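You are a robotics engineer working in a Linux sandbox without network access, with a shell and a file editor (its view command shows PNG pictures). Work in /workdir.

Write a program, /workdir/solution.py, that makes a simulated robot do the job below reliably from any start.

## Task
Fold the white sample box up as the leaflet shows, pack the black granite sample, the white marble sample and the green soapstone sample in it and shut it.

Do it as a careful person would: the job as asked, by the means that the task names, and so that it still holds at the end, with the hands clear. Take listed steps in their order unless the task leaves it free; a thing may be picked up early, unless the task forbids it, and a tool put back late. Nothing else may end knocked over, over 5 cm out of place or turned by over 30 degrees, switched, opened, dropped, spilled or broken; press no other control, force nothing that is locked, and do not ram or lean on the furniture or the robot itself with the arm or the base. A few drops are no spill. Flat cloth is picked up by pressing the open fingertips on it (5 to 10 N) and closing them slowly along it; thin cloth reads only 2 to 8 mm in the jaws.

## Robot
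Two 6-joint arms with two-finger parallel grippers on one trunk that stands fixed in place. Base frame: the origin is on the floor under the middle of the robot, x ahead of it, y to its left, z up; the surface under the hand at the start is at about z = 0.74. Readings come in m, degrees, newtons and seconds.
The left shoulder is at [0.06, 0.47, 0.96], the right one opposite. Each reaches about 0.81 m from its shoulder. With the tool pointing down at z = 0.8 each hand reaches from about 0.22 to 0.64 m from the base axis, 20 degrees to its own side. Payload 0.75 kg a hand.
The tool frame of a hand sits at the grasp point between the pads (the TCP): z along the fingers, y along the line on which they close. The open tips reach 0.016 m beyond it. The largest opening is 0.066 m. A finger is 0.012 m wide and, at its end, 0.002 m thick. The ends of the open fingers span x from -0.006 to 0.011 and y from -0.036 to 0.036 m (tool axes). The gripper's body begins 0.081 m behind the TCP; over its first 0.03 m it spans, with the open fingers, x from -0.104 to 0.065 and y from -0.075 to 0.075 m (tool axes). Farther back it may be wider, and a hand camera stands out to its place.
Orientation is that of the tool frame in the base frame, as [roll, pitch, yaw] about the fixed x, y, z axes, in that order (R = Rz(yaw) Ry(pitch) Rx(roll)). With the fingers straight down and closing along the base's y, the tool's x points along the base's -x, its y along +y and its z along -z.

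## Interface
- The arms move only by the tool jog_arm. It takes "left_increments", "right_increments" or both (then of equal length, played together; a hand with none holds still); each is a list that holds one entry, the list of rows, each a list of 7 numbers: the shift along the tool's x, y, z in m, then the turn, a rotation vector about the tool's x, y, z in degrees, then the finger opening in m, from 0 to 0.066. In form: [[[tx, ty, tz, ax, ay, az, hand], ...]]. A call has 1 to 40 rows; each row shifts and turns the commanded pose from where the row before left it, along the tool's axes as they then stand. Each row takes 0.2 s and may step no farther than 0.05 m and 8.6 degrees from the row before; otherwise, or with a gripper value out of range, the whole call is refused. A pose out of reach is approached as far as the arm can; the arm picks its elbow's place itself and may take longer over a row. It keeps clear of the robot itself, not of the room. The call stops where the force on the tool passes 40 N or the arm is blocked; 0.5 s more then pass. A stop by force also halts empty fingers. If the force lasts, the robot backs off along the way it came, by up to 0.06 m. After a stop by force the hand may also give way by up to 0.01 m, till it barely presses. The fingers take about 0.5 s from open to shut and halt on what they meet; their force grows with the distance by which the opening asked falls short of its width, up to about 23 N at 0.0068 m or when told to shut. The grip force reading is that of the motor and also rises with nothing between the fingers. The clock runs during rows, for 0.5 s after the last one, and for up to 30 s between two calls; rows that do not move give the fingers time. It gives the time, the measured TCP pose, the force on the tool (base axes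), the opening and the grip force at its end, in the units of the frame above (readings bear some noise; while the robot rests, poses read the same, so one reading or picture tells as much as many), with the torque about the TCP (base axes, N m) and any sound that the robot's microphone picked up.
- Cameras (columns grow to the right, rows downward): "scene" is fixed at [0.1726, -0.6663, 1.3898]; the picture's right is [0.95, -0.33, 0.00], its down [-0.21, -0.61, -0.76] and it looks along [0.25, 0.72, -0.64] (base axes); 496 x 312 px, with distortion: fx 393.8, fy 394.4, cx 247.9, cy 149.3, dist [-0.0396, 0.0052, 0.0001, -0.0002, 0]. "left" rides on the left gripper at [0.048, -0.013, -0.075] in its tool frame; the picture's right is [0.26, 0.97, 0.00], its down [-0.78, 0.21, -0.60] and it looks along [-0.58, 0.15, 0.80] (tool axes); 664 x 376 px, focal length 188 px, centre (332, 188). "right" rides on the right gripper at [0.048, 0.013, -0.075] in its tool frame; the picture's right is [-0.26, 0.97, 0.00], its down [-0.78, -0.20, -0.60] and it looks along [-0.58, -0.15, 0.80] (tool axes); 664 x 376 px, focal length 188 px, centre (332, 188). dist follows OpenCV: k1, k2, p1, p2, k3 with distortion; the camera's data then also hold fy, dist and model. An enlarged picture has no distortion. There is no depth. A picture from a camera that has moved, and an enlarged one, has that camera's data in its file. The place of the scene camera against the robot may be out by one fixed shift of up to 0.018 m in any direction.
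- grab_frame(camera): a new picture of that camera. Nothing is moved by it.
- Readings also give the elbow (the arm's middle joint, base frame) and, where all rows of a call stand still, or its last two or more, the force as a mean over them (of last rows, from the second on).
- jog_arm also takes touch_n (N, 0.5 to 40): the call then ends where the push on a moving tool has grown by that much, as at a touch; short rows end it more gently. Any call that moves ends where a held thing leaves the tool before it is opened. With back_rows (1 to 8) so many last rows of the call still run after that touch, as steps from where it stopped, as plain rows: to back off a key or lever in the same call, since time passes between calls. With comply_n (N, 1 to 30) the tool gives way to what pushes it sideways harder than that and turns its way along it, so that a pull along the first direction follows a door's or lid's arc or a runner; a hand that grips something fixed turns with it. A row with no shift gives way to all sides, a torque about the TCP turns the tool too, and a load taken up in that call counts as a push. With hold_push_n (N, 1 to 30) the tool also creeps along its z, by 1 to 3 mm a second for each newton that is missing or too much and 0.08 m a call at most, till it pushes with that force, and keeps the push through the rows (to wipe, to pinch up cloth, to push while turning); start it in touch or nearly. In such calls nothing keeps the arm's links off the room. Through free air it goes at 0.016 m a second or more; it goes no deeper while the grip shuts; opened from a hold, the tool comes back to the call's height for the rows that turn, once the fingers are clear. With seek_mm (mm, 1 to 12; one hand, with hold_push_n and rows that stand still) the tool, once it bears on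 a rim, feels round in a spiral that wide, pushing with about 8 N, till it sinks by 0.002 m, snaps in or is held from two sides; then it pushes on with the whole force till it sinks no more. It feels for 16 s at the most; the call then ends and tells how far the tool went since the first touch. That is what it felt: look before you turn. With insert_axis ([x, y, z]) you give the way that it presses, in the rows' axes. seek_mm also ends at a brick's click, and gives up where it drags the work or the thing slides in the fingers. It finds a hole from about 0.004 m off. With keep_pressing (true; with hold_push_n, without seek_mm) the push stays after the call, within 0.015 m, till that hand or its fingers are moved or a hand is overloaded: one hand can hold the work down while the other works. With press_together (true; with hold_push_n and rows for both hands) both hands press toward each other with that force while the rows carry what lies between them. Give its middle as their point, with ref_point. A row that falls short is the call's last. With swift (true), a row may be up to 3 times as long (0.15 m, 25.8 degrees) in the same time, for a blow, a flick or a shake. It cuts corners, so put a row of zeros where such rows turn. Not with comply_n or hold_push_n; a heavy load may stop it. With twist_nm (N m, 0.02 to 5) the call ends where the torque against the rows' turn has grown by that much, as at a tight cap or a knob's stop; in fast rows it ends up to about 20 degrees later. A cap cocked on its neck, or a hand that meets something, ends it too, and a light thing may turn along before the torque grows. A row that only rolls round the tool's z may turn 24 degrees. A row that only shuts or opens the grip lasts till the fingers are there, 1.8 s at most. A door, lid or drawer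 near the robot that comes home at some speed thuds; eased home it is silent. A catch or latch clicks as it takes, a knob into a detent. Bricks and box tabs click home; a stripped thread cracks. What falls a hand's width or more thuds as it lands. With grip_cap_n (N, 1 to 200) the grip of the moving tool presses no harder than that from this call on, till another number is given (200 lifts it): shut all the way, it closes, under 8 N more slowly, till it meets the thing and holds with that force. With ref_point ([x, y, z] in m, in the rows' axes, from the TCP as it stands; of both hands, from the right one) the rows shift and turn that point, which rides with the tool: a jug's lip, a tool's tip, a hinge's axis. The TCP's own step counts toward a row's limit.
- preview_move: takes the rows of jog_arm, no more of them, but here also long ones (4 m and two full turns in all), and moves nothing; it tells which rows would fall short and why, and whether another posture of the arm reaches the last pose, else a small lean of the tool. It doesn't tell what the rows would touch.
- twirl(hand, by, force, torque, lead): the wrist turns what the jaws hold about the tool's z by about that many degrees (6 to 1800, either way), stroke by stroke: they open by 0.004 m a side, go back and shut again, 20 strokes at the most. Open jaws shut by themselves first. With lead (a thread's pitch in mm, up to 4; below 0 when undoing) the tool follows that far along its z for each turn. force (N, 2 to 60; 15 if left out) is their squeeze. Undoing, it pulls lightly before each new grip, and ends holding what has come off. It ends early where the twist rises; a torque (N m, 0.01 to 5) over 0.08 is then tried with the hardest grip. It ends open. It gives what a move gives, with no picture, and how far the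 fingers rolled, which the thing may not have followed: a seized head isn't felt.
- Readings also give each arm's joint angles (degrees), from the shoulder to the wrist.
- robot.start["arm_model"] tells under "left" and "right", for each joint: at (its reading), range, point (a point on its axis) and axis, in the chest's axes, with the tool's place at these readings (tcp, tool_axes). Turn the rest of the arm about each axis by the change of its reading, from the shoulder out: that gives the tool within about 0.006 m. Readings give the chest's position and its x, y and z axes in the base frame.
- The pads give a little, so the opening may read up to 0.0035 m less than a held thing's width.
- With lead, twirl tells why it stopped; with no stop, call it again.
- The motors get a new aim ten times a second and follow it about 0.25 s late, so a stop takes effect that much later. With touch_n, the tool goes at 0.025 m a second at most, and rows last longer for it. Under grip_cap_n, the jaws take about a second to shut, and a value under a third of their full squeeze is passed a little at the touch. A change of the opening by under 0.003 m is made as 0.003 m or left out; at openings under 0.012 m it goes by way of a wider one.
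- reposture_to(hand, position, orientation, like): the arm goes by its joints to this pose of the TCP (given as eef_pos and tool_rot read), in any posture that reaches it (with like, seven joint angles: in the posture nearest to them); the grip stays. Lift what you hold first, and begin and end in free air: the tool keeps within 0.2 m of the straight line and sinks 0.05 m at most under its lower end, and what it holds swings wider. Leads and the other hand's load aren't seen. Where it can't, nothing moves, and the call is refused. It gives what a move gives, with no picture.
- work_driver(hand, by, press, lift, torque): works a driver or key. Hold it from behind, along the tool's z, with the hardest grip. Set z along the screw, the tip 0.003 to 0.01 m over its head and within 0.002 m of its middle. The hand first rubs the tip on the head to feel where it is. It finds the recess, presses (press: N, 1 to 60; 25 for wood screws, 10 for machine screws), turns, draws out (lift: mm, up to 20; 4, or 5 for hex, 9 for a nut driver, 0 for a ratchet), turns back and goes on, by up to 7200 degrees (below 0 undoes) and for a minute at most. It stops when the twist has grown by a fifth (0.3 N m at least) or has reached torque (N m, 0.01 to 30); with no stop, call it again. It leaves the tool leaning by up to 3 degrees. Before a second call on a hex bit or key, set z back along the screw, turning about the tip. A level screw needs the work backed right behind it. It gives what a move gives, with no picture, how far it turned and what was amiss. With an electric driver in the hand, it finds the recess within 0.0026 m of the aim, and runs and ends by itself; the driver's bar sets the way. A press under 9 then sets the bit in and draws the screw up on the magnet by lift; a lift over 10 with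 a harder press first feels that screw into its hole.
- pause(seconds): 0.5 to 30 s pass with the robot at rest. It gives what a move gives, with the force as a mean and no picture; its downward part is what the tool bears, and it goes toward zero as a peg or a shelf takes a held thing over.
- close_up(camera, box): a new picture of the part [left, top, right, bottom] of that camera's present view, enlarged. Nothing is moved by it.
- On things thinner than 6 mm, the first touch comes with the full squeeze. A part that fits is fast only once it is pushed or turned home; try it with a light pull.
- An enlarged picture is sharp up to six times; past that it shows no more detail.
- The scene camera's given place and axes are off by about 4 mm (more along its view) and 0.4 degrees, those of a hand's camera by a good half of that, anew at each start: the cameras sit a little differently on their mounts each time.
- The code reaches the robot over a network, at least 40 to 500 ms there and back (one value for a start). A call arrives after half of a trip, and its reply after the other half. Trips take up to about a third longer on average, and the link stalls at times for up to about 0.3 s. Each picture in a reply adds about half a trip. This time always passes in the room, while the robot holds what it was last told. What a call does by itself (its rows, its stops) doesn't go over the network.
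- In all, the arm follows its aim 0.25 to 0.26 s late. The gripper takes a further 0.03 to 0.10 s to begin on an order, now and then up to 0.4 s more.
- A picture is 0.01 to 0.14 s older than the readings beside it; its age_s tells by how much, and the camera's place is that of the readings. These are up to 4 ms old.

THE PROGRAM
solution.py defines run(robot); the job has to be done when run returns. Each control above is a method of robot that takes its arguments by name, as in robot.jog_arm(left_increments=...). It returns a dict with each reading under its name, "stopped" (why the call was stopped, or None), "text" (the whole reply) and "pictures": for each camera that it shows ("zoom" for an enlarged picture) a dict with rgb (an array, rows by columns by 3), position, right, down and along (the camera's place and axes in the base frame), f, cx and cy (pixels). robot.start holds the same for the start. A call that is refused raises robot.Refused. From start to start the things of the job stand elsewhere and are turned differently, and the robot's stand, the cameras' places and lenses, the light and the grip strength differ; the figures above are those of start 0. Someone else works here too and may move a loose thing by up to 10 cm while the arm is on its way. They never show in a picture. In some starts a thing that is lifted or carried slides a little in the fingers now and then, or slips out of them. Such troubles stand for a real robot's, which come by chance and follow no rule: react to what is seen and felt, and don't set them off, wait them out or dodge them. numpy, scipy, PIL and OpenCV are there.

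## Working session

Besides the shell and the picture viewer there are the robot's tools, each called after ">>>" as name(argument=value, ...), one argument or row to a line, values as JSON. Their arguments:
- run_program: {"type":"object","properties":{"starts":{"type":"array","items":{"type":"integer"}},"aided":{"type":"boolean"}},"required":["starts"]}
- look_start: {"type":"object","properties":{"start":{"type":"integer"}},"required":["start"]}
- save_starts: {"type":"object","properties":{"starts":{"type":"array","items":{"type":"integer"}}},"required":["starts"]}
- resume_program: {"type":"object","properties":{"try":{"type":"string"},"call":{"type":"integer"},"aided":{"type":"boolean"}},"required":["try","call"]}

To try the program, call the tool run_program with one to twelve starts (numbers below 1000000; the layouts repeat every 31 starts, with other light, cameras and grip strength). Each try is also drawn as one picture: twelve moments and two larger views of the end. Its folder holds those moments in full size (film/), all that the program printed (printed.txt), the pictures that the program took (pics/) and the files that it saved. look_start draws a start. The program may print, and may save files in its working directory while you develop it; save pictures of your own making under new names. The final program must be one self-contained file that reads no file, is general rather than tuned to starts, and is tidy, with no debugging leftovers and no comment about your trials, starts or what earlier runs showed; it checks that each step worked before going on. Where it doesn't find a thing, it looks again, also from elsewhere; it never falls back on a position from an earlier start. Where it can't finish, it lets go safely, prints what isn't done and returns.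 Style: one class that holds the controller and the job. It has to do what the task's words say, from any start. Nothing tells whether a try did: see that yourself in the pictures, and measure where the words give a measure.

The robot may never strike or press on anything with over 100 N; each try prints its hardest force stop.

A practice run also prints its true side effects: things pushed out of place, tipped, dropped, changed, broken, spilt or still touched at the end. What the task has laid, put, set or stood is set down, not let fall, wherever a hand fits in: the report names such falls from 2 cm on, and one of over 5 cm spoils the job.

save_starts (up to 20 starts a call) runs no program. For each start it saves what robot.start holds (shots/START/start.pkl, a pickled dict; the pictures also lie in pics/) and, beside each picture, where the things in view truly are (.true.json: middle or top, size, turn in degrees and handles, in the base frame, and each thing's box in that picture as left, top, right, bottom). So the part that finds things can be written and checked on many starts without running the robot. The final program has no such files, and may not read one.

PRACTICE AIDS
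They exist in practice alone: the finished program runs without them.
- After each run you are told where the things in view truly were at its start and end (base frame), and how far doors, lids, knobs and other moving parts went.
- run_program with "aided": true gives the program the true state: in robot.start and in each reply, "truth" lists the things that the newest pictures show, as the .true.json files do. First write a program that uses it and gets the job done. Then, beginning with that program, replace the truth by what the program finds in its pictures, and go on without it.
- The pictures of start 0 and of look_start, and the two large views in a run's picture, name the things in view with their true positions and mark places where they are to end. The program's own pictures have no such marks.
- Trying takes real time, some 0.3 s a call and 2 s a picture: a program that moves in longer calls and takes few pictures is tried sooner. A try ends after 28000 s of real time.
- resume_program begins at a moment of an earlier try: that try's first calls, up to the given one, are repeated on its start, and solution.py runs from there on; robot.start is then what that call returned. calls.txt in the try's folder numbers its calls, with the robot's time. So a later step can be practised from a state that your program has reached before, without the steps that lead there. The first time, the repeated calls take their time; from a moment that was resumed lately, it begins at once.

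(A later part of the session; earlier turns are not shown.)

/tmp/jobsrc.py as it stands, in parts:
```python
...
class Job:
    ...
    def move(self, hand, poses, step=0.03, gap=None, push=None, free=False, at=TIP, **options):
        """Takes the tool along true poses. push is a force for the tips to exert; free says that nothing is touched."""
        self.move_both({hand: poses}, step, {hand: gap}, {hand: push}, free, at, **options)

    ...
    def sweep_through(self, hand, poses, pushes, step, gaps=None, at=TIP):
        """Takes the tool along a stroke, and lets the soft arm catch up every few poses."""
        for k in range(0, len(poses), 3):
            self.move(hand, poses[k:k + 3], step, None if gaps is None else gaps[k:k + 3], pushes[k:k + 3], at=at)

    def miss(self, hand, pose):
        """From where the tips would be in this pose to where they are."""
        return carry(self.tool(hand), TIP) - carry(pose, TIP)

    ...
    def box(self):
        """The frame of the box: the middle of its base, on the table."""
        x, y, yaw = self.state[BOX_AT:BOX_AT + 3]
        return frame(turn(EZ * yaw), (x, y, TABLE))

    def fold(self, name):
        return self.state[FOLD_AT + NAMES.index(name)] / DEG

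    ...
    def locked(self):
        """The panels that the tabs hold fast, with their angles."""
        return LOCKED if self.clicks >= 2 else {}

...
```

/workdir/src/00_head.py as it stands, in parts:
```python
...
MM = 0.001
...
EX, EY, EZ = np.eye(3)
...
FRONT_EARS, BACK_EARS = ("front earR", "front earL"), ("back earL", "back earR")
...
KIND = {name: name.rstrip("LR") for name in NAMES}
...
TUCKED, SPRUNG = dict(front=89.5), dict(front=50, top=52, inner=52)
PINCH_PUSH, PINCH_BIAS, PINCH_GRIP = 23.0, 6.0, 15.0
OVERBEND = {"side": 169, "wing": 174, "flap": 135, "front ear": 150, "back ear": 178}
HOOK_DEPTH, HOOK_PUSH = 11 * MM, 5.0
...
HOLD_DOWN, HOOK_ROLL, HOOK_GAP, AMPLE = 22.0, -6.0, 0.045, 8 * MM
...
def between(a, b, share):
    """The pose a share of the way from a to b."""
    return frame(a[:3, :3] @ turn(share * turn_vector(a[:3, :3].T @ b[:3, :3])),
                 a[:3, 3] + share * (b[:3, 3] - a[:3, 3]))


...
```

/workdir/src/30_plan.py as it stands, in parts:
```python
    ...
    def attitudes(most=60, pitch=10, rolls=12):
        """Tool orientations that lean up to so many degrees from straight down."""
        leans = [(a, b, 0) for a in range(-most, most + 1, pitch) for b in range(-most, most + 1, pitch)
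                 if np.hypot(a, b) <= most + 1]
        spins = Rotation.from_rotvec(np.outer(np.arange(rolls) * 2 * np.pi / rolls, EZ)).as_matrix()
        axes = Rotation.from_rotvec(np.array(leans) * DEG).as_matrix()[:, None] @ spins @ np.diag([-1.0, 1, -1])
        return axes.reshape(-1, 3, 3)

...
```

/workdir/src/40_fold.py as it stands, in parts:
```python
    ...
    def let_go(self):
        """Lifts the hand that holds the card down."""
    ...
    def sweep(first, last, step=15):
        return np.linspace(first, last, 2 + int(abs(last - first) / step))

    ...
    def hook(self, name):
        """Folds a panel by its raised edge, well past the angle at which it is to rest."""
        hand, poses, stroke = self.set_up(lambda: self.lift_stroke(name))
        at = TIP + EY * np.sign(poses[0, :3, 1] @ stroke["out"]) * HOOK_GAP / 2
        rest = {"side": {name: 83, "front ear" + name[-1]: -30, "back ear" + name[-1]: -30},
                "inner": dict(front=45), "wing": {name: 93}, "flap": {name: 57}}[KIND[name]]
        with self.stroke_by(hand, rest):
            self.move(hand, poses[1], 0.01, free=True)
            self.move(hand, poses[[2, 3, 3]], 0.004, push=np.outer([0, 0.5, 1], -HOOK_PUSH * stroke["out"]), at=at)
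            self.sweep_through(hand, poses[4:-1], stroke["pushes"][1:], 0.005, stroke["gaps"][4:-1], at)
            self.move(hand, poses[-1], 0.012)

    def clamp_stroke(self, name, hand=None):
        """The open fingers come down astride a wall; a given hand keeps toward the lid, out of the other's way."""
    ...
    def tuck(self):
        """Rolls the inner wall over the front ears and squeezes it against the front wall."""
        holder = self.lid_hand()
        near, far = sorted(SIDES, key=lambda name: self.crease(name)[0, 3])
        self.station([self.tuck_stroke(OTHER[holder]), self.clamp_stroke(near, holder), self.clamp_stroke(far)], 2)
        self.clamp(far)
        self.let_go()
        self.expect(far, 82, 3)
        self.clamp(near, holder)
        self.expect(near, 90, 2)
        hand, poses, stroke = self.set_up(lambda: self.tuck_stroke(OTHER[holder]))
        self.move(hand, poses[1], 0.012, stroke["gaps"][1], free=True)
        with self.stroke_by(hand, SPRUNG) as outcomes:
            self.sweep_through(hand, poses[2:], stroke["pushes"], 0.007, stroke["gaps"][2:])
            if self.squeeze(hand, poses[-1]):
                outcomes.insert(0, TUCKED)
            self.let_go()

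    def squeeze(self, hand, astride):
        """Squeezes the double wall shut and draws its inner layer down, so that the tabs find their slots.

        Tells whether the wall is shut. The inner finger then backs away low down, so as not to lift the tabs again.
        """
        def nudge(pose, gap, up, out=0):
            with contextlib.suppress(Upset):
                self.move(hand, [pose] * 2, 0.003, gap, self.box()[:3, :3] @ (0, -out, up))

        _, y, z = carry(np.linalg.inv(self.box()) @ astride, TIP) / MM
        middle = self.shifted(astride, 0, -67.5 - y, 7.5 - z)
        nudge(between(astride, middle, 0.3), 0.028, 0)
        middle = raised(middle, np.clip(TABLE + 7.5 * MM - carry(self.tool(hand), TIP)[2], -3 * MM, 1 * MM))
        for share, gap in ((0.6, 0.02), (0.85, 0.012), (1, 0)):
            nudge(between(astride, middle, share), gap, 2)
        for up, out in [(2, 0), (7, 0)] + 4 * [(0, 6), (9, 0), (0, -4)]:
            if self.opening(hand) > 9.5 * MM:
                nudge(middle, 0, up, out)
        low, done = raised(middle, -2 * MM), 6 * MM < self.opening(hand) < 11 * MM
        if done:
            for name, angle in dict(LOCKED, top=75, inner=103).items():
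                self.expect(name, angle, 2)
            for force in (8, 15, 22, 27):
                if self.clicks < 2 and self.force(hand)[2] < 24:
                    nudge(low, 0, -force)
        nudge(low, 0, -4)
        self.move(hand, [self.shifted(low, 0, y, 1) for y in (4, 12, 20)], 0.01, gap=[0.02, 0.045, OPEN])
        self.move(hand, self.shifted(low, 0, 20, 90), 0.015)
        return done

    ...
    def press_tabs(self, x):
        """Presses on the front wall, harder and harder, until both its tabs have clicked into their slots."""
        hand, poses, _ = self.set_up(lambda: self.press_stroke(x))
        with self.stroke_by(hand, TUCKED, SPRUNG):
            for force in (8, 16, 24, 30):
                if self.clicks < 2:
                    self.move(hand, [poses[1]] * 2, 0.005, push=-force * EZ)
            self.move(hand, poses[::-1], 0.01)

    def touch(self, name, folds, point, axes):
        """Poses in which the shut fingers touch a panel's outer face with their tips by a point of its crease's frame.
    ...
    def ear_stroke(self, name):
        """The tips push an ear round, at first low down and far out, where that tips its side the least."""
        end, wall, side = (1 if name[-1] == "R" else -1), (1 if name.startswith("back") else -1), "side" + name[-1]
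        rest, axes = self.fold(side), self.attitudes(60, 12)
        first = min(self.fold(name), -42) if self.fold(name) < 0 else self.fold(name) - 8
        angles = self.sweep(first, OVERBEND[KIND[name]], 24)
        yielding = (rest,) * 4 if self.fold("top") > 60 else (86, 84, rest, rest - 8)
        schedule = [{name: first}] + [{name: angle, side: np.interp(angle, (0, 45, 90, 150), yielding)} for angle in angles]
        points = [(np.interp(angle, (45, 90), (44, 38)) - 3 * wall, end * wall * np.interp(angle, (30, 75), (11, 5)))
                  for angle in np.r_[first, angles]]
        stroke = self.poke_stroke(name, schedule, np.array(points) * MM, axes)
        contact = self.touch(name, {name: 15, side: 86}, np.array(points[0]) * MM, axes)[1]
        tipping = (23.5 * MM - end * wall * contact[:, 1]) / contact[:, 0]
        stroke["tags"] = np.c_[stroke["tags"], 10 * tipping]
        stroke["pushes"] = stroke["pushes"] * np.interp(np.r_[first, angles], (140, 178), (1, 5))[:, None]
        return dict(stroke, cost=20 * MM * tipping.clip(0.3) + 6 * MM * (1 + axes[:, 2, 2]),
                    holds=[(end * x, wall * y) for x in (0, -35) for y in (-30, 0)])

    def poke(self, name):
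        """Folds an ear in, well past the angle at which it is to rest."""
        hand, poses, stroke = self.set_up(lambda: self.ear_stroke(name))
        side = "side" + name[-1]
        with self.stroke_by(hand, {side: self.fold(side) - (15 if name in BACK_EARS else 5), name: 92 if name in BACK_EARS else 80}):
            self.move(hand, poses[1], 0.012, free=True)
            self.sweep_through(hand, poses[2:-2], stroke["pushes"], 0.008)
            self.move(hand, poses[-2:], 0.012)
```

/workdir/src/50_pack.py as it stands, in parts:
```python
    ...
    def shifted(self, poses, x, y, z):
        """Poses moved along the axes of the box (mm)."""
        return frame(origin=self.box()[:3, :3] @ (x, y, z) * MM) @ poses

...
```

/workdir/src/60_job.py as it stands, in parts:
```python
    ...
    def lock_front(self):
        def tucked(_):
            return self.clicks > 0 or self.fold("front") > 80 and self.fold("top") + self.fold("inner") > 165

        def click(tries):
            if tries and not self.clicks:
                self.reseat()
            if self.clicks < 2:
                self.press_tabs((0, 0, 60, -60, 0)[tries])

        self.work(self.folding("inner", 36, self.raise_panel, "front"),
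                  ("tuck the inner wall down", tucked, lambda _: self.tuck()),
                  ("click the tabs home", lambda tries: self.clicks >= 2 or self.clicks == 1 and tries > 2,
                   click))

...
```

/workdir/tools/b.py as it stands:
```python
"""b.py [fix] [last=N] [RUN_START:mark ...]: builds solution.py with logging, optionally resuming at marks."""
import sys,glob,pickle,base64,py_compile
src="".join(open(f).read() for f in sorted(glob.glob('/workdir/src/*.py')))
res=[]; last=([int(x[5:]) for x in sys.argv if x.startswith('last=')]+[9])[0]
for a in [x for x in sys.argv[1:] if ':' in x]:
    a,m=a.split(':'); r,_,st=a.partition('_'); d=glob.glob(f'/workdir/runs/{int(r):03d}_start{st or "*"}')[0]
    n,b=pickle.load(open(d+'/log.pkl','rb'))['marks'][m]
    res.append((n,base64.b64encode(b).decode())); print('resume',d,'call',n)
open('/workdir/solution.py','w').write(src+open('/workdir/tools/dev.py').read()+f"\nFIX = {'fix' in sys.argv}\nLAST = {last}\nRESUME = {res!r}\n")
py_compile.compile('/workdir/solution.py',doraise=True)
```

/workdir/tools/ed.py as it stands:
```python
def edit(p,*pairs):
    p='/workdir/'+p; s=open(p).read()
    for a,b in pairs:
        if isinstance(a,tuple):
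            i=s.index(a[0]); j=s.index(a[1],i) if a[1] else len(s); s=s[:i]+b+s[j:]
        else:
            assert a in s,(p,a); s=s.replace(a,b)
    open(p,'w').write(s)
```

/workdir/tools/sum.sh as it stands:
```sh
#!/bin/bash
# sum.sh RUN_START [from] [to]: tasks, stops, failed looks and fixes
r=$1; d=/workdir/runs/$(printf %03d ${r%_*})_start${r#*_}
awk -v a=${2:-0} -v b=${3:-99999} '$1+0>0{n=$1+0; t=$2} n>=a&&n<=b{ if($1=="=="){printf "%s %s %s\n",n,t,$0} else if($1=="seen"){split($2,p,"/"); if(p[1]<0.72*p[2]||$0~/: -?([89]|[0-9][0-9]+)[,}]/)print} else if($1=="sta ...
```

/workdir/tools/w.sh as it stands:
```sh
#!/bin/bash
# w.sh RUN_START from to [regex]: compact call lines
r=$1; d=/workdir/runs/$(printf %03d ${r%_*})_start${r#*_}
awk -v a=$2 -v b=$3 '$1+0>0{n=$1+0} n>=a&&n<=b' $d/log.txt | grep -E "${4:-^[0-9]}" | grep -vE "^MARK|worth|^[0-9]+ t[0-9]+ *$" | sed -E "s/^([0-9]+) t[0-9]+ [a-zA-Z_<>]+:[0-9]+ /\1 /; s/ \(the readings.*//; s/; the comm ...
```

```bash
cd /workdir && W=150 bash tools/w.sh 53_31 213 228 '^[0-9].*(nudge|squeeze|press)|=='; echo; W=150 bash tools/w.sh 53_20 216 240 '^[0-9].*(nudge|squeeze|press)|==' ; echo; for r in 3 20 31 8 10 14; do bash tools/sum.sh 53_$r | grep -E '!!|UPSET| [1-4];|FIX' | sed -E 's/[0-9]+ t[0-9]+ [a-zA-Z =]+ 0;//g' | cut -c1-150 | sed "s/^/$r: /"; done
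```

```text
213 nudge L tip -18,-61,8 miss 2,6,1 F -4,4,1 g28.4 box 429,51,174 
214 nudge L tip -18,-62,9 miss 2,5,2 F -9,9,1 g21.8 top=86.9 inner=76.0 sideL=89.0 box 429,52,174 
215 nudge L tip -19,-66,8 miss 1,1,2 F -7,5,-0 g11.4 front=89.8 top=69.6 inner=108.7 box 429,51,174 !! 2 (left hand): the held thing left the tool
216 nudge L tip -20,-65,9 miss -0,2,2 F 4,-0,3 g8.4 inner=109.9 sideR=88.6 box 429,50,173 
217 nudge L tip -21,-65,8 miss -1,3,4 F 3,-1,12 g8.4 top=70.4 box 429,49,173 
218 nudge L tip -21,-65,8 miss -1,3,3 F 9,-4,20 g8.4 
219 nudge L tip -21,-65,8 miss -1,3,3 F 4,-1,24 g8.4 top=71.7 inner=108.5 
220 nudge L tip -21,-65,8 miss -1,3,3 F 1,1,29 g8.4 top=73.0 inner=107.3 
221 nudge L tip -21,-65,8 miss -1,3,3 F 5,-2,10 g8.4 top=73.9 inner=106.4 
222 squeeze L tip -20,-50,6 miss -0,-2,-0 F 11,-10,2 g64.0 top=75.2 inner=103.6 box 429,48,172 
223 squeeze L tip -19,-51,86 miss 1,-3,-9 F -1,0,-5 g64.0 

216 nudge L tip -20,-61,5 miss -0,6,-3 F -8,3,2 g28.7 front=88.5 inner=58.1 box 422,53,153 
217 nudge L tip -20,-63,5 miss -0,4,-3 F -12,6,-4 g22.4 top=88.3 inner=73.9 box 422,52,152 
218 nudge L tip -20,-67,5 miss -0,0,-3 F -2,1,-4 g13.3 front=89.4 top=70.2 inner=104.5 sideL=88.8 
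219 nudge L tip -20,-69,6 miss -0,-1,-3 F 5,-1,-5 g8.4 front=90.3 inner=109.8 sideR=88.8 
220 nudge L tip -21,-69,5 miss -1,-1,-1 F -10,3,11 g8.4 
221 nudge L tip -21,-69,5 miss -1,-1,-2 F -9,1,16 g8.8 top=71.4 inner=108.8 
222 nudge L tip -21,-69,5 miss -1,-1,-2 F -7,2,21 g8.8 top=72.6 inner=107.7 
223 nudge L tip -21,-69,4 miss -1,-1,-2 F 9,-3,27 g8.8 top=74.2 inner=106.1 
224 nudge L tip -21,-69,4 miss -1,-1,-2 F 4,-1,6 g8.8 
225 squeeze L tip -21,-51,7 miss -1,-3,-1 F 15,-5,2 g64.0 top=76.0 inner=102.9 
226 squeeze L tip -19,-49,87 miss 1,-2,-9 F -0,-0,-5 g64.0 
== click the tabs home 0
235 set_up left 
236 press_tabs L tip 5,-67,49 miss 5,-0,1 F 8,-1,11 g0.0 top=81.2 inner=97.8 !! heard: click, click
237 press_tabs L tip 1,-67,76 miss 1,-0,-2 F 2,-0,-5 g0.0 front=89.4 box 425,49,152 
== place the box 0

3: 94 hook R tip -73,2,20 miss -5,2,10 F -1,0,4 g20.5 sideL=149.0 front earL=-40.1 back earL=-40.1 box 436,-53,359 !! right force at 40 N
3: 246 nudge R tip 22,-67,9 miss 2,0,3 F -8,-2,0 g12.2 front=89.5 top=77.3 inner=101.6 sideL=88.8 box 420,-56,25 !! right held thing left the tool; the c
3: 251 nudge R tip 24,-66,9 miss 4,2,4 F -0,1,9 g8.5 top=79.4 !! heard: click, click
3: FIX [ 1.4 15.2 0.2] {}
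20: 83 hook L tip 68,-22,20 miss 0,-1,9 F 0,1,2 g20.6 sideR=153.0 front earR=-55.5 back earR=-55.5 !! left force at 40 N
20: 236 press_tabs L tip 5,-67,49 miss 5,-0,1 F 8,-1,11 g0.0 top=81.2 inner=97.8 !! heard: click, click
20:   294 t860 wingR 1; 
20: 349 press R tip -38,251,17 miss 1,1,0 F -2,-13,-0 g58.1 flap=18.3 !! right force at 40 N
31: 62 press R tip 120,26,18 miss -1,1,2 F -11,-2,-2 g59.0 sideR=13.9 !! right force at 40 N
31: 78 hook R tip 70,24,21 miss 2,-1,10 F -2,-0,5 g20.6 sideR=149.6 front earR=-41.2 back earR=-41.2 front earL=-28.0 box 373,61,220 !! right force at 40 
31: 215 nudge L tip -19,-66,8 miss 1,1,2 F -7,5,-0 g11.4 front=89.8 top=69.6 inner=108.7 box 429,51,174 !! left held thing left the tool; the commanded po
31: 233 press_tabs L tip 2,-70,48 miss 2,-3,0 F 1,-2,9 g0.0 top=80.7 inner=98.2 !! heard: click, click
8: 190 press L tip 19,-133,17 miss 1,-5,-2 F -7,9,1 g47.4 top=-0.1 inner=7.8 box 439,-1,179 !! left force at 40 N
8: 260 press_tabs L tip 2,-68,48 miss 2,-1,0 F -1,1,11 g0.0 top=80.8 inner=98.2 box 423,-1,166 !! heard: click, click
10: 85 hook L tip 71,1,20 miss 3,1,9 F 2,-0,5 g20.4 sideR=150.9 front earR=-46.8 back earR=-46.8 box 424,153,160 !! left force at 40 N
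10: 249 press_tabs L tip 2,-68,49 miss 2,-1,1 F 1,0,14 g0.0 top=81.0 inner=98.0 box 404,152,181 !! heard: click, click
10:   269 t729 wingL 1;   
14: 38 hook L tip 71,0,20 miss 3,0,10 F -2,2,3 g21.1 sideR=150.7 front earR=-46.3 back earR=-46.3 box 423,112,155 !! left force at 40 N
14: 226 nudge L tip -19,-69,3 miss 1,-1,-3 F -2,4,27 g8.6 top=79.4 inner=101.1 !! heard: click, click
```

```bash
cd /workdir && for r in 3 20 31 8 10 14; do echo "## $r"; W=175 bash tools/w.sh 53_$r 237 999 '^[0-9].* top=' | tail -4; done; cat src/50_pack.py
```

```text
## 3
251 nudge R tip 24,-66,9 miss 4,2,4 F -0,1,9 g8.5 top=79.4 !! heard: click, click
418 set_up R tip 40,-69,48 miss 0,-1,-0 F -8,-4,23 g0.0 top=88.5 inner=90.6 
419 travel L tip -14,254,61 miss 0,-5,3 F 2,-1,3 g40.0 top=89.7 inner=89.4 
423 lift_lid L tip -0,215,121 miss -0,2,-1 F -2,7,-4 g1.8 front=90.6 top=90.7 inner=88.3 lid=10.4 flap=61.5 feR=90.6 box 399,-10,13 tilt2 
## 20
436 set_up L tip 2,-69,47 miss 2,-1,-1 F -1,4,25 g0.0 top=84.6 inner=94.4 
437 travel R tip 18,250,57 miss -3,-3,1 F -1,-1,4 g39.9 top=88.8 inner=90.3 
442 lift_lid R tip -0,123,181 miss -0,4,-2 F 7,17,-5 g1.8 front=89.4 top=90.0 inner=89.1 flap=49.6 box 384,50,180 tilt1 
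## 31
## 8
247 nudge L tip -19,-68,5 miss 1,-0,-2 F -7,5,27 g8.6 top=75.5 inner=104.8 
248 nudge L tip -19,-67,5 miss 1,0,-2 F 14,-8,6 g8.6 top=76.8 inner=103.7 
260 press_tabs L tip 2,-68,48 miss 2,-1,0 F -1,1,11 g0.0 top=80.8 inner=98.2 box 423,-1,166 !! heard: click, click
451 travel R tip -0,273,20 miss -0,-2,3 F -3,0,4 g0.0 top=83.3 inner=95.7 
## 10
239 squeeze L tip -21,-49,91 miss -1,-2,-3 F 1,0,-5 g63.6 top=76.3 inner=102.5 
249 press_tabs L tip 2,-68,49 miss 2,-1,1 F 1,0,14 g0.0 top=81.0 inner=98.0 box 404,152,181 !! heard: click, click
418 set_up L tip -45,-68,48 miss -5,-0,0 F -1,0,23 g0.0 top=84.4 inner=94.6 
419 travel R tip 19,270,50 miss -2,-5,-1 F -0,1,3 g40.0 top=89.6 inner=89.5 
## 14
404 set_up L tip 39,-70,48 miss -1,-2,0 F -2,2,24 g0.0 top=85.2 inner=93.9 
405 travel R tip 18,271,50 miss 4,-7,-2 F 1,1,3 g39.8 top=88.4 inner=90.7 
410 lift_lid R tip 0,127,186 miss 0,2,0 F 14,14,-7 g2.0 top=90.1 inner=89.0 lid=9.7 flap=24.1 box 385,99,193 tilt2 

    # ---------------------------------------------------------------- packing

    def grip_stroke(self, name, berth):
        """The ways to take a stone by its long faces and to set it down in a berth."""
        stone, ways, cost, tags = self.stones[name], [], [], []
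        for lean, flip, end, y in itertools.product(range(-40, 41, 8), (1, -1), (1, -1), (0, 8, -8)):
            axes = turn(EY * lean * DEG) @ np.c_[-flip * EX, flip * EY, -EZ]
            grip = self.poses_at(np.array([0, 0, -2 * MM]), axes)
            taken = stone @ grip
            placed = self.box() @ frame(turn(EZ * end * np.pi / 2), (berth * MM, y * MM, CARD + STONE[2] / 2)) @ grip
            ways.append([raised(taken, 0.06), taken, raised(taken, CARRY), raised(placed, CARRY), placed, raised(placed, 0.06)])
            cost.append((0.1 * abs(lean) + 0.2 * abs(y)) * MM)
            tags.append((lean, flip, end, berth, y))
        return dict(ways=np.array(ways), cost=np.array(cost), gaps=[OPEN, OPEN, 0.05, 0.05, 0.054, 0.054], folds=[{}] * 6,
                    touched=(name, *self.packed), fixed=3, tags=tags)

    def take_contents_along(self):
        self.stones.update({name: self.box() @ inside for name, inside in self.packed.items()})

    def berth_for(self, name):
        """The berth for a stone that suits it and the stones that are still to come."""
        waiting = [name] + [other for other in self.stones if other != name and other not in self.packed]
        free = [berth for berth in BERTHS if all(abs(berth - inside[0, 3] / MM) > 50 for inside in self.packed.values())]
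        if len(free) < len(waiting):
            raise Trouble(f"there is no room in the box for the {STONES[name]}")
        merit = {}
        for stone, berth in itertools.product(waiting, free):
            stroke = self.grip_stroke(stone, berth)
            room = np.array([self.reach(hand, stroke["ways"]) for hand in HANDS])
            merit[stone, berth] = np.max(np.minimum(room, AMPLE) - stroke["cost"] - 0.02 * (room < 0))
        return max(itertools.permutations(free, len(waiting)),
                   key=lambda berths: sum(map(merit.get, zip(waiting, berths))) + 1 * MM * (berths[0] == 0))[0]

    def pack(self, name):
        """Carries a stone into a free berth of the box and sets it down there."""
        if name not in self.stones:
            self.find_stone(name)
        hand, poses, _ = self.set_up(lambda: self.grip_stroke(name, self.berth_for(name)), stone=name)
        self.move(hand, poses[:2], 0.012, free=True)
        self.settle(hand, poses[1], 2 * MM)
        self.move(hand, [poses[1]] * 3, gap=[0.058, 0.05, 0.03])
        self.set_gap(hand, 0.03)
        grip, berth = np.linalg.inv(poses[1]) @ self.stones[name], np.linalg.inv(self.box()) @ poses[4]

        def carry_along(path, step, push=STONE_WEIGHT * EZ):
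            try:
                if self.holds_stone(hand):
                    self.move(hand, path, step, push=push)
            finally:
                self.stones[name] = self.tool(hand) @ grip
            if not self.holds_stone(hand):
                raise Upset(f"the {STONES[name]} is not in the hand")

        carry_along(poses[2], 0.012)
        q = self.readings_for(hand, poses[2:4])[0]
        way = [self.true_chain(hand, q[0] + share * (q[1] - q[0]))[0] for share in np.linspace(0, 1, 7)[1:]]
        carry_along([frame(turn(EZ * np.arctan2(*(pose[:3, :3] @ poses[2, :3, :3].T)[[1, 0], 0])) @ poses[2, :3, :3],
                           (*pose[:2, 3], poses[3, 2, 3])) for pose in way], 0.025)
        self.doubt_box(1 * MM, 0.3 * DEG)
        if self.confirm(self.take(hand)) is None:
            self.survey(OTHER[hand], moved=True)
            self.park(OTHER[hand])
        down = self.box() @ berth
        carry_along([raised(down, CARRY), raised(down, 22 * MM)], 0.01)
        aside = self.miss(hand, raised(down, 22 * MM)) * (1, 1, 0)
        down = frame(origin=-0.7 * aside) @ down
        carry_along([raised(down, 8 * MM), down, raised(down, -1 * MM)], 0.004, np.outer([STONE_WEIGHT, STONE_WEIGHT, -4], EZ))
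        self.set_gap(hand, 0.054)
        self.stones[name] = self.box() @ berth @ grip
        self.move(hand, raised(down, 0.07), 0.012)
        self.set_gap(hand, OPEN)
        if not self.spot_stone(self.take(hand), name, 0.02) and name != "white":
            self.find_stone(name)
        inside = np.linalg.inv(self.box()) @ self.stones[name]
        if abs(inside[0, 3]) < 0.095 and abs(inside[1, 3]) < 0.055:
            self.packed[name] = inside

    def holds_stone(self, hand):
        return self.grips(hand) and abs(self.opening(hand) - STONE[1]) < 6 * MM

    # ---------------------------------------------------------------- the lid

    def flap_stroke(self):
        """The fingers take the standing flap and lift the lid by it."""
        first, flap = self.fold("back"), self.fold("flap")
        schedule = [dict(back=angle) for angle in np.linspace(first, 72, 7)]
        ways, cost, tags = [], [], []
        for bend, give in ((0, 0.15), (18, 0.15), (18, 0.5)):
            panels = np.array([self.crease("flap", dict(folds, flap=flap + bend - give * (folds["back"] - first)))
                               for folds in schedule])
            for along, lean, flip in itertools.product((0, 25, -25, 50, -50), range(-45, 46, 9), (1, -1)):
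                grip = self.poses_at(np.array([15, along, 0]) * MM, turn(EZ * lean * DEG) @ np.c_[flip * EY, -flip * EZ, -EX])
                back = frame(origin=0.045 * turn(EZ * lean * DEG) @ EX)
                ways.append([panels[0] @ back @ grip, *(panels @ grip), panels[-1] @ back @ grip])
                cost.append((0.05 * abs(lean) + 0.04 * abs(along) + 0.05 * bend + 2 * give) * MM)
                tags.append((along, lean, flip, bend, give))
        return dict(ways=np.array(ways), cost=np.array(cost), gaps=[0.04, 0.04] + [0.003] * 6 + [0.04], tags=tags,
                    folds=schedule[:1] + schedule + schedule[-1:], touched=("flap",), holds=[(x, -68, 48) for x in (0, 40, -40)])

    def lift_lid(self):
        """Bends the back wall up by the lid, so that a finger fits under the lid from then on."""
        hand, poses, stroke = self.set_up(self.flap_stroke)
        with self.stroke_by(hand, dict(back=18, lid=2, flap=self.fold("flap"))):
            self.move(hand, poses[1], 0.01, free=True)
            self.move(hand, [poses[1]] * 3, gap=[0.025, 0.01, 0.0])
            self.sweep_through(hand, poses[2:-1], [2 * EZ] * (len(poses) - 3), 0.012)
            self.set_gap(hand, 0.04)
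            self.move(hand, poses[-1], 0.015)

    def lid_stroke(self):
        """The shut fingers push the lid up from behind and over, until the flap hangs just above the front wall."""
        back, lid = self.fold("back"), self.fold("lid")
        schedule = [dict(back=angle, lid=lid) for angle in self.sweep(back, 90)]
        schedule += [dict(back=90, lid=angle) for angle in np.linspace(lid, max(lid, 42), 6)[1:]]
        axes = self.attitudes(72, 12)
        axes = axes[axes[:, :, 2] @ self.box()[:3, 1] < -0.3]
        points = np.array([(np.interp(folds["back"] + folds["lid"], (30, 70, 130), (0.122, 0.108, LID_LEVER)), 0)
                           for folds in schedule])
        stroke = self.poke_stroke("lid", schedule + [dict(back=90, lid=70), dict(back=90, lid=90)], np.r_[points, points[[-1, -1]]], axes)
        ways = stroke["ways"][:, :-2]
        ways[:, 0] = ways[:, 1]
        ways[:, 0, :3, 3] += 0.035 * self.box()[:3, 1]
        count = len(schedule) + 2
        return dict(stroke, ways=ways, gaps=stroke["gaps"][:count], folds=stroke["folds"][:count], touched=("lid", "flap"),
                    cost=10 * MM * np.abs(axes[:, :, 2] @ self.box()[:3, 1] + 0.75) + 5 * MM * np.abs(axes[:, :, 2] @ self.box()[:3, 0]),
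                    holds=[(x, -68, 48) for x in (0, 40, -40)])

    def cap_stroke(self, hand):
        """One open finger rides on the lid while the other swings the flap in and lets it go behind the front wall.

        Each key: the lid's slope and the flap's fold, where the riding finger is along and above the lid, the roll of
        the hand against the lid, and its opening.
        """
        flap = self.fold("flap")
        first = np.interp(flap, (20, 57), (123, 115))
        keys = np.array([(23, flap, first, 35, 32, 46), (23, flap, first, 5, 32, 46), (22, flap, first, 0, 32, 46),
                         (22, 70, 105, 0, 32, 46), (22, 90, 96, 0, 32, 46), (21, 108, 88, 0, 32, 46),
                         (17, 108, 88, 0, 32, 46), (12, 106, 89, 0, 32, 46), (11, 88, 91, 0, 23, 57), (10, 88, 93, 0, 8, 57),
                         (5, 86, 95, 0, 0, 30), (0, 86, 95, 0, 0, 30), (0, 86, 95, 60, 0, 30)])
        folds = [dict(back=86, lid=94 - slope, flap=angle) for slope, angle in keys[:, :2]]
        lids, gaps = np.array([self.crease("lid", fold) for fold in folds]), keys[:, 5] * MM
        rolls = Rotation.from_rotvec(np.outer(-keys[:, 4] * DEG, EY)).as_matrix()
        ways, cost, tags = [], [], []
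        for along, lean, flip in itertools.product((0, 25, -25), range(-40, 41, 8), (1, -1)):
            points = np.c_[keys[:, 2], np.full(len(keys), along), -1.5 - keys[:, 3]] * MM
            axes = rolls @ turn(EX * lean * DEG) @ np.c_[-flip * EY, flip * EX, EZ]
            corner = TIP + EX * 4.5 * MM * np.clip(axes[-1, 2, 0] * 8, -1, 1) - np.outer(flip * gaps / 2, EY)
            ways.append(lids @ self.poses_at(points, axes, corner))
            cost.append((0.08 * abs(lean) + 0.05 * abs(along)) * MM)
            tags.append((along, lean, flip))
        return dict(ways=np.array(ways), cost=np.array(cost), gaps=gaps, folds=folds, touched=("lid", "flap"),
                    hands=[hand], held=3, tags=tags)

    def shifted(self, poses, x, y, z):
        """Poses moved along the axes of the box (mm)."""
        return frame(origin=self.box()[:3, :3] @ (x, y, z) * MM) @ poses

    def shut(self):
        hand, poses, stroke = self.set_up(self.lid_stroke)
        flap = self.fold("flap")
        with self.stroke_by(OTHER[hand], dict(back=88, lid=93, flap=86), dict(back=52, lid=52, flap=flap),
                            dict(back=25, lid=10, flap=flap)):
            self.swing_lid(hand, poses, stroke)

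    def swing_lid(self, hand, poses, stroke):
        """One hand pushes the lid over and then backs the box, while the other guides the flap in and presses it home."""
        self.move(hand, poses[1], 0.012, free=True)
        self.move(hand, poses[2:-2], 0.012, push=2 * np.array(stroke["pushes"][:-2]))
        if np.linalg.norm(self.miss(hand, poses[-3])) > 25 * MM:
            self.move(hand, poses[-4:-8:-1], 0.012)
            raise Upset("the lid does not give")
        guide, axes, inward = OTHER[hand], poses[:1, :3, :3], self.box()[:3, 1]
        trim = {h: np.zeros(3) for h in HANDS}

        def on_lid(angle, radius=LID_LEVER):
            return self.touch("lid", dict(back=89, lid=angle), np.array([radius, 0]), axes)[0][0]

        def go(goals, pushes=None, step=0.005, gap=None):
            """Moves the hands, and trims their next moves by how far they ended above or below their goals."""
            self.move_both({h: frame(origin=trim[h]) @ pose for h, pose in goals.items()}, step, {guide: gap}, pushes)
            high = {h: self.miss(h, np.reshape(pose, (-1, 4, 4))[-1])[2] for h, pose in goals.items()}
            for h in goals:
                trim[h][2] = np.clip(trim[h][2] - 0.8 * high[h], -10 * MM, 12 * MM)
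            return high

        self.expect("back", 90, 1)
        self.expect("lid", stroke["folds"][-1]["lid"], 3)
        (_, hold), self.holding = self.holding, None
        self.move(guide, [hold, raised(hold, 0.01), self.shifted(hold, 0, -50, 20)], 0.012)
        for angle in (52, 61, LID_AJAR + 2):
            go({hand: on_lid(angle)})
        self.expect("lid", LID_AJAR, 2)
        _, way, stroke = self.set_up(lambda: self.cap_stroke(guide))
        go({guide: way[1]})
        go({guide: way[2]})
        along = carry(np.linalg.inv(self.box()) @ way[2], TIP)[0] / MM
        stop = self.poses_at(self.spot(along, 75, 25), axes[0])
        self.move(hand, [raised(on_lid(LID_AJAR), 0.015), self.shifted(stop, 0, 12, 60), self.shifted(stop, 0, 12, 0), stop], 0.015)
        force = 0
        for k, more in zip(range(3, 8), (2, 1.5, 1, 0, 0)):
            force += more
            go({guide: way[k]}, {guide: force * inward - 2 * EZ}, 0.003)
            force = np.clip(force - 0.3 * self.miss(guide, way[k]) @ inward / MM, 0, 12)
        for k in (8, 9):
            go({guide: way[k]}, {guide: -4 * EZ}, 0.003, stroke["gaps"][k])
        self.move(guide, way[10], 0.004, stroke["gaps"][10], -6 * EZ)
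        for force in (5, 9, 13, 18):
            self.move(guide, [way[11]] * 2, 0.004, push=-force * EZ)
            if self.miss(guide, way[11])[2] < 0:
                break
        self.move(hand, [self.shifted(stop, 0, 20, 0), self.shifted(stop, 0, 40, 60)], 0.012)
        self.move(guide, [way[11], raised(way[11], 0.02)], 0.004)
        self.move(guide, raised(way[11], 0.1), 0.012)
```

```bash
cd /workdir && W=170 bash tools/w.sh 53_3 448 464 '.' | tail -22; cat src/35_look.py | sed -n 1,135p
```

```text
449 go R tip -23,-26,69 miss -3,5,0 F 8,2,2 g46.2 back=89.5 lid=70.8 flap=123.9 
450 go R tip -23,-28,60 miss -3,6,0 F 8,3,0 g46.5 lid=75.8 
451 go R tip -25,-44,55 miss -5,-2,-4 F -8,-5,3 g57.7 back=90.6 lid=81.1 flap=96.1 box 400,-12,13 
452 go R tip -24,-50,63 miss -3,-5,-6 F -8,-7,1 g57.5 
453 swing_lid R tip -22,-45,49 miss -2,-10,-9 F -9,-10,2 g30.4 lid=90.0 flap=90.3 box 400,-13,13 
454 swing_lid R tip -22,-40,44 miss -2,-4,-5 F 6,6,3 g30.1 lid=92.3 flap=88.0 
455 swing_lid L tip -20,114,87 miss 1,-1,2 F 3,-6,-7 g0.0 back=89.3 lid=93.5 flap=86.5 
456 swing_lid R tip -22,-40,62 miss -2,-4,-6 F -1,0,-5 g30.6 
457 swing_lid R tip -22,-41,142 miss -2,-6,-7 F 0,1,-4 g30.6 
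458 travel L tip 7,346,215 miss 2,3,1 F 0,-1,-4 g0.0 
459 travel R tip 19,-93,216 miss -2,-1,-3 F 11,6,1 g65.5 
460 look_over right 
 found [400.7 -3.4 374.2] {back: 92, lid: 90, flap: 86}
 seen 61/89 v64 [ 1.4 15.2 0.2] {top: -9, inner: 9, lid: -4}
 amiss []
FIX [ 1.4 15.2 0.2] {}
 folds {front: 90, top: 82, inner: 97, back: 92, lid: 90, flap: 86, sideR: 90, feR: 90, beR: 92, wingR: 90, sideL: 90, feL: 90, beL: 91, wingL: 89}
461 travel L tip 5,352,213 miss 0,1,-1 F -5,5,-2 g0.0 
462 travel R tip -145,-291,216 miss -1,1,2 F 7,3,-0 g65.5 
463 _run_code 
464 _run_code scene 
END {front: 89.3, top: 91.2, back: 89.3, lid: 93.5, flap: 86.5, sideR: 89.5, wingR: 90.4, sideL: 89.7} cpu 167

    # ---------------------------------------------------------------- looking

    def viewpoint(self, hand, targets, faces, obstacles, unlike):
        """A pose in which a hand's camera sees most of some points, past its own fingers and the other arm.

        faces tell for each point from where it is best seen, and by their length how much it counts.
        """
        weights, steps = np.linalg.norm(faces, axis=1) / np.linalg.norm(faces, axis=1).sum(), np.arange(-0.12, 0.121, 0.06)
        floor = max(TABLE, obstacles[:, 2].max(initial=0) - 0.06)
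        eyes = np.array(list(itertools.product(steps, steps, (0.19, 0.24, 0.3)))) + np.r_[(weights @ targets)[:2], floor]
        sights, blockers = targets - eyes[:, None], self.others(hand) - eyes[:, None]
        distance, along = np.linalg.norm(sights, axis=-1), unit(sights) @ blockers.transpose(0, 2, 1)
        blocked = (along > 0) & (along < distance[..., None]) & (np.sum(blockers ** 2, -1)[:, None] - along ** 2 < 0.02 ** 2)
        facing = np.interp(-np.sum(unit(sights) * unit(faces), -1), (-0.5, -0.1, 0.1, 0.45), (0.8, 0.2, 0.2, 1))
        worth = weights * ~blocked.any(2) * np.minimum(1, np.sqrt(0.22 / distance)) * facing
        axes, mount, blind = self.attitudes(45, 15), self.mount(hand), self.blind[hand]
        poses = self.poses_at(eyes[:, None], axes, mount[:3, 3])
        q, slack = self.readings_for(hand, poses)
        at_eye, at_axes = np.nonzero(slack > 6 * DEG)
        local = sights[at_eye].astype("f4") @ (axes @ mount[:3, :3]).astype("f4")[at_axes]
        pixels = local[..., :2] / np.maximum(local[..., 2:], 5 * MM) * 0.53 * blind.shape[0] + np.array(blind.shape[::-1]) / 2
        clear = sample((~blind).view("u1"), pixels, cv2.BORDER_CONSTANT)
        poses, q = poses[at_eye, at_axes], q[at_eye, at_axes]
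        merit = np.sum(worth[at_eye] * clear, 1) - 0.02 * np.abs(q - self.goal[hand]).sum(1) - 0.1 * (1 + poses[:, 2, 2])
        for pose in unlike:
            merit -= 0.3 * (np.linalg.norm(poses[:, :3, 3] - pose[:3, 3], axis=1) < 0.1)
            merit -= 0.3 * (poses[:, :3, 0] @ pose[:3, 0] > 0.6)
        for part in np.array_split(np.argsort(-merit), 1 + len(merit) // 400):
            free = self.room(hand, poses[part], OPEN, (), np.vstack([obstacles, self.others(hand)])) > 8 * MM
            if free.any():
                return poses[part[free.argmax()]]
        raise Trouble(f"the {hand} hand has no room to look from")

    def look_over(self, hand, targets, faces, obstacles, seen_from):
        """Takes a picture of some points from a place other than those in seen_from, and adds the place to these."""
        other = OTHER[hand]
        busy = self.holding is not None and self.holding[0] == other or self.holds_stone(other)
        if not busy and np.linalg.norm(self.tool(other)[:2, 3] - targets[:, :2].mean(0)) < 0.2:
            self.park(other)
        seen_from.append(self.viewpoint(hand, targets, faces, obstacles, seen_from))
        self.travel(hand, seen_from[-1], OPEN)
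        return self.take(hand)

    def confirm(self, view, guess=None, widest=28, least=0):
        """Corrects the estimate by a picture, provided that the picture shows the box as it is thought to be.

        Returns None if it does not, and otherwise the panels that are not quite where they were looked for.
        """
        state, cov = self.state.copy(), self.cov.copy()
        shows, fitting = self.observe(view, guess, widest)
        if np.count_nonzero(shows & fitting) < max(least, 0.6 * np.count_nonzero(shows) - 6):
            self.state, self.cov = state, cov
            return None
        self.take_contents_along()
        shown, fitted = (np.bincount(self.edges[0][which], minlength=len(NAMES)) for which in (shows, shows & fitting))
        return [name for k, name in enumerate(NAMES) if name in self.loose() and fitted[k] < 0.5 * shown[k] - 4]

    def locked(self):
        """The panels that the tabs hold fast, with their angles."""
        return LOCKED if self.clicks >= 2 else {}

    def loose(self):
        """The panels that have been bent and are not locked, with their angles."""
        return {name: self.fold(name) for name in NAMES if abs(self.fold(name)) > 4 and name not in self.locked()}

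    def fit_box(self, view, outcomes, places=None, strict=True):
        """Searches a picture for the box and refines what is found. Tells whether the result fits the picture."""
        state, cov = self.state.copy(), self.cov.copy()
        for last in (False, True):
            place, folds = self.search_box(view, outcomes, places)
            log("   found", place / (MM, MM, DEG), {n: round(a) for n, a in folds.items()})
            for name, angle in folds.items():
                self.expect(name, angle, 3)
            shift = place - self.state[BOX_AT:BOX_AT + 3]
            if places is not None:
                self.doubt_box(np.linalg.norm(shift[:2]), shift[2])
            guess = self.state.copy()
            guess[BOX_AT:BOX_AT + 3] = place
            amiss = self.confirm(view, guess, 12, least=50)
            log("   amiss", amiss)
            if amiss == [] or amiss and last and not strict:
                return True
            self.state, self.cov = state.copy(), cov.copy()
            loose = {name: self.fold(name) for name in amiss or self.loose() if name not in ("top", "inner")}
            outcomes = [{**loose, **folds} for folds in outcomes]
        return False

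    def survey(self, hand, *outcomes, moved=False, seen_from=None):
        """Looks at the box from above and brings its place and its folds up to date.

        outcomes give the folds that a stroke has changed, with the angles that it may have left them at.
        """
        outcomes = [{name: folds[name] for name in folds if name not in self.locked()} for folds in outcomes] or [{}]
        seen_from = [] if seen_from is None else seen_from
        for name in self.loose():
            self.cov[(FOLD_AT + NAMES.index(name),) * 2] += (1.5 * DEG) ** 2
        for name, angle in {**outcomes[0], **self.locked()}.items():
            self.expect(name, angle, 10 if name in outcomes[0] else 0.3)
        self.doubt_box(3 * MM, 1 * DEG)
        for attempt in range(6):
            poses = self.panel_poses()
            parts = [carry(poses[name], np.c_[PANELS[name][3], np.zeros(len(PANELS[name][3]))] * MM) for name in NAMES]
            faces = [poses[name][:3, 2] * (1 + 12 * (name in outcomes[0]) / (len(outcomes[0]) or 1)) / len(part)
                     for name, part in zip(NAMES, parts) for _ in part]
            obstacles = np.vstack([self.card_points(folds) for folds in outcomes])
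            view = self.look_over(hand, np.vstack(parts), np.array(faces), obstacles, seen_from)
            around = np.array(list(itertools.product(range(-2, 3), repeat=3))) * (0.05, 0.05, 15 * DEG)
            if not moved and self.fit_box(view, outcomes, strict=attempt == 0):
                return
            if self.fit_box(view, outcomes, self.state[BOX_AT:BOX_AT + 3] + around, strict=attempt == 0):
                return
            if attempt:
                self.let_go()
            if attempt % 2 and not self.holds_stone(OTHER[hand]):
                hand = OTHER[hand]
        raise Trouble("the box cannot be made out")

    @contextlib.contextmanager
    def stroke_by(self, hand, *outcomes):
        """Frames a stroke: whether it runs to its end or is stopped, a look then tells which outcome it had."""
        outcomes, before = list(outcomes), {name: self.fold(name) for name in outcomes[0]}
        try:
            yield outcomes
        except Upset:
            log("UPSET in stroke")
            self.free_hands()
            outcomes.append(before)
        self.survey(hand, *outcomes)

    def spot_stone(self, view, name, within=None):
        """Brings a stone's pose up to date from a picture. Tells whether the picture shows it."""
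        last = self.stones.get(name)
        pose = self.search_stone(view, name) if within is None else self.search_stone(view, name, last[:3, 3], within)
        if pose is not None:
```

```bash
cd /workdir && cat > /tmp/e1.py <<'E'
import sys; sys.path.insert(0,'tools')
from ed import edit
edit('src/40_fold.py',
("""            self.sweep_through(hand, poses[2:], stroke["pushes"], 0.007, stroke["gaps"][2:])
            if self.squeeze(hand, poses[-1]):
                outcomes.insert(0, TUCKED)
            self.let_go()
""",
"""            self.move(hand, poses[2:5], 0.007, stroke["gaps"][2:5], stroke["pushes"][:3])
            self.roll_down(hand, poses[5:], stroke["gaps"][5:], np.array(stroke["pushes"][3:]))
            if self.squeeze(hand, poses[-1]):
                outcomes.insert(0, TUCKED)
            self.let_go()

    def roll_down(self, hand, poses, gaps, pushes):
        \"\"\"Takes the inner wall from level to steep. Where it rides on an ear, it is rocked outward to free the ear.\"\"\"
        half, outward = between(poses[1], poses[2], 0.5), -self.box()[:3, 1]
        self.move(hand, [*poses[:2], half], 0.007, gaps[[0, 1, 1]], pushes[:3])
        for more in (2, 6):
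            if self.miss(hand, half)[2] > 12 * MM:
                self.move(hand, [poses[1], self.shifted(poses[0], 0, 9, 2)], 0.007, 0.054, -3 * EZ)
                self.move(hand, [between(poses[0], poses[1], 0.6), poses[1], half], 0.004, [0.054, 0.05, 0.046],
                          np.outer([4, 3, 0], outward) - np.outer([3, 6, 8 + more], EZ))
        self.move(hand, poses[2:], 0.007, gaps[2:], pushes[2:])
"""),
("""        for share, gap in ((0.6, 0.02), (0.85, 0.012), (1, 0)):
            nudge(between(astride, middle, share), gap, 2)
""",
"""        for share, gap in ((0.6, 0.02), (0.85, 0.012), (1, 0)):
            nudge(between(astride, middle, share), gap, 2)
        for _ in range(4):
            if self.miss(hand, middle)[2] > 7 * MM:
                for gap, up in ((0.016, 2), (0.016, -4), (0.012, -4), (0, -4), (0, -10)):
                    nudge(middle, gap, up)
"""),
("""                if self.clicks < 2:
                    self.move(hand, [poses[1]] * 2, 0.005, push=-force * EZ)
            self.move(hand, poses[::-1], 0.01)
""",
"""                if self.clicks < 2:
                    self.move(hand, [poses[1]] * 2, 0.005, push=-force * EZ)
            self.move(hand, [poses[1]] * 25, push=np.outer(np.linspace(0.5, 6, 25).clip(0, 1), -HOLD_DOWN * EZ))
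            self.move(hand, poses[::-1], 0.01)
"""),
("""            self.move(hand, poses[-1], 0.012)

    def clamp_stroke""",
"""            self.move(hand, [poses[-2]] * (1 if name == "inner" else 15), push=0.8 * stroke["pushes"][-1], at=at)
            self.move(hand, poses[-1], 0.012)

    def clamp_stroke"""),
("""        angles = self.sweep(first, OVERBEND[KIND[name]], 24)
""",
"""        angles = self.sweep(first, OVERBEND["held ear" if self.locked() else KIND[name]], 24)
"""),
("""name: 92 if name in BACK_EARS else 80}):""", """name: 92 if self.locked() else 82}):"""),
("""{side: self.fold(side) - (15 if name in BACK_EARS else 5),""", """{side: max(self.fold(side) - 8, 62),"""),
)
edit('src/00_head.py', ('"front ear": 150, "back ear": 178}', '"front ear": 158, "back ear": 146, "held ear": 178}'))
edit('src/60_job.py',
("""            if self.clicks < 2:
                self.press_tabs((0, 0, 60, -60, 0)[tries])
""","""            self.press_tabs((0, 0, 60, -60, 0)[tries])
"""),
("""lambda tries: self.clicks >= 2 or self.clicks == 1 and tries > 2,
                   click))""","""lambda tries: tries > 0 and self.clicks >= 2 - (tries > 2), click))"""))
E
python3 /tmp/e1.py && grep -n "MARK" runs/053_start12/log.txt | sed -n 9,14p; grep -n "MARK" runs/053_start5/log.txt | sed -n 8,13p; sed -n 80,200p tools/dev.py
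```

```text
310:MARK 173
359:MARK 205
410:MARK 240
474:MARK 288
530:MARK 321
254:MARK 141
295:MARK 165
334:MARK 190
381:MARK 219
428:MARK 246
472:MARK 273
    def spot_stone(s, view, name, within=None):
        ok = super().spot_stone(view, name, within); t = s.robot.truth.get(STONES[name])
        if t and ok: p = s.stones[name]; log("     stone err", (p[:3, 3] - t["centre"]) / MM, round((np.arctan2(p[1, 0], p[0, 0]) / DEG - t["yaw"]) % 180 - 90))
        return ok
    def survey(s, hand, *o, **k):
        super().survey(hand, *o, **k)
        e, f = s.errors(); f = {n: d for n, d in f.items() if abs(d) > 8 and not (n in FRONT_EARS and s.fold("top") > 30) and not (n in ("top", "inner") and abs(f.get("top", 0) + f.get("inner", 0)) < 8)}
        if FIX and (f or np.hypot(*e[:2]) > 15):
            log("FIX", e, f); print("FIX", s.robot.n, e, f)
            for n in f: s.expect(n, s.true_folds()[n], 1)
            if np.hypot(*e[:2]) > 15: s.state[BOX_AT:BOX_AT + 3] -= e * (MM, MM, DEG); s.doubt_box(.002, .01)
        log("   folds", {n: round(s.fold(n)) for n in NAMES if abs(s.fold(n)) > 2})
    def work(s, *tasks):
        def marked(step):
            def go(tries):
                s.note(s.robot.pause(seconds=.5)); s.mark(); return step(tries)
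            return go
        super().work(*[(a, b, marked(c)) for a, b, c in tasks])
    def mark(s):
        import zlib
        s.marks[str(s.robot.n)] = (s.robot.n, zlib.compress(pickle.dumps({k: v for k, v in s.__dict__.items() if k not in s.SKIP}))); log("MARK", s.robot.n)
    def stages(s):
        def staged(k, f):
            def go(): s.stage = k; f()
            return go
        return [(w, staged(k, f)) for k, (w, f) in enumerate(super().stages())][s.stage:LAST if s.robot.start["t"] > 1 or not RESUME else 9]
    def dump(s):
        pickle.dump(dict(start={k: v for k, v in s.robot.start.items()}, views=s.views, rec=s.robot.rec, marks=s.marks, wood=s.wood), open("log.pkl", "wb"))


def run(robot, kind=Dev):
    import base64, zlib, time
    if RESUME and robot.start["t"] > 1:
        job = kind.__new__(kind)
        saved = [(n, pickle.loads(zlib.decompress(base64.b64decode(b)))) for n, b in RESUME]
        n, d = min(saved, key=lambda e: sum(np.abs(Job.read_pose(robot.start, h) - e[1]["command"][h]).sum() for h in HANDS))
        job.cramped, job.dice, job.whim = [], np.random.default_rng(0), 0.; job.__dict__.update(d)
        job.robot, job.views, job.marks, job.edges, job.skin, job.corners = Spy(robot), [], {}, job.model_edges(), job.model_skin(), job.model_corners()
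        job.robot.n, job.reply, job.robot.job = n, robot.start, job
        job.blind = {h: job.finger_mask(dict(hand=h, grey=np.zeros((376, 664)), focal=188., centre=np.array([331.5, 187.5]))) for h in HANDS}
    else:
        job = kind(robot)
    try:
        job.run()
        job.robot.pause(seconds=5); job.robot.grab_frame(camera="scene"); log("END", job.true_folds(), "cpu %.0f" % time.process_time())
    finally:
        job.dump()
    return job
```

```bash
cd /workdir && cat > /tmp/e1.py <<'E'
import sys; sys.path.insert(0,'tools')
from ed import edit
edit('src/40_fold.py',
(("""        half, outward = between(poses[1], poses[2], 0.5), -self""", """        self.move(hand, poses[2:], 0.007, gaps[2:], pushes[2:])"""),
"""        half, outward = between(poses[1], poses[2], 0.5), -self.box()[:3, 1]
        widths = np.r_[gaps[:2], gaps[1:3].mean()]
        self.move(hand, [*poses[:2], half], 0.007, widths, pushes[:3])
        for more in (2, 6):
            if self.miss(hand, half)[2] > 12 * MM:
                self.move(hand, [poses[1], self.shifted(poses[0], 0, 4, 2)], 0.007, gaps[0] + 6 * MM, -3 * EZ)
                self.move(hand, [between(poses[0], poses[1], 0.6), poses[1], half], 0.004, widths + (6 * MM, 4 * MM, 2 * MM),
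                          np.outer([4, 3, 0], outward) - np.outer([3, 6, 8 + more], EZ))
"""),
('''OVERBEND["held ear" if self.locked() else KIND[name]], 24)
        yielding = (rest,) * 4 if self.fold("top") > 60 else''','''OVERBEND["held ear" if held else KIND[name]], 24)
        yielding = (rest,) * 4 if held else'''),
("rest, axes = self.fold(side), self.attitudes(60, 12)","rest, axes, held = self.fold(side), self.attitudes(60, 12), self.fold(\"top\") > 60"),
("name: 92 if self.locked() else 82}):","name: 92 if self.fold(\"top\") > 60 else 82}):"),
)
E
python3 /tmp/e1.py && sed -n '/def roll_down/,/def squeeze/p' src/40_fold.py && python3 tools/b.py fix last=4 53_12:205 53_5:190 && (python3 tools/fake.py 1 | tail -3)
```

```text
    def roll_down(self, hand, poses, gaps, pushes):
        """Takes the inner wall from level to steep. Where it rides on an ear, it is rocked outward to free the ear."""
        half, outward = between(poses[1], poses[2], 0.5), -self.box()[:3, 1]
        widths = np.r_[gaps[:2], gaps[1:3].mean()]
        self.move(hand, [*poses[:2], half], 0.007, widths, pushes[:3])
        for more in (2, 6):
            if self.miss(hand, half)[2] > 12 * MM:
                self.move(hand, [poses[1], self.shifted(poses[0], 0, 4, 2)], 0.007, gaps[0] + 6 * MM, -3 * EZ)
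                self.move(hand, [between(poses[0], poses[1], 0.6), poses[1], half], 0.004, widths + (6 * MM, 4 * MM, 2 * MM),
                          np.outer([4, 3, 0], outward) - np.outer([3, 6, 8 + more], EZ))
        self.move(hand, poses[2:], 0.007, gaps[2:], pushes[2:])

    def squeeze(self, hand, astride):
resume /workdir/runs/053_start12 call 205
resume /workdir/runs/053_start5 call 190
Not done: fold the wings and the flap, pack the samples, shut the lid (the left hand cannot reach along its way).
1 cpu 102 t 565 moves 4 drags 0 tight [-9.2, 0.9, 0.0]
```

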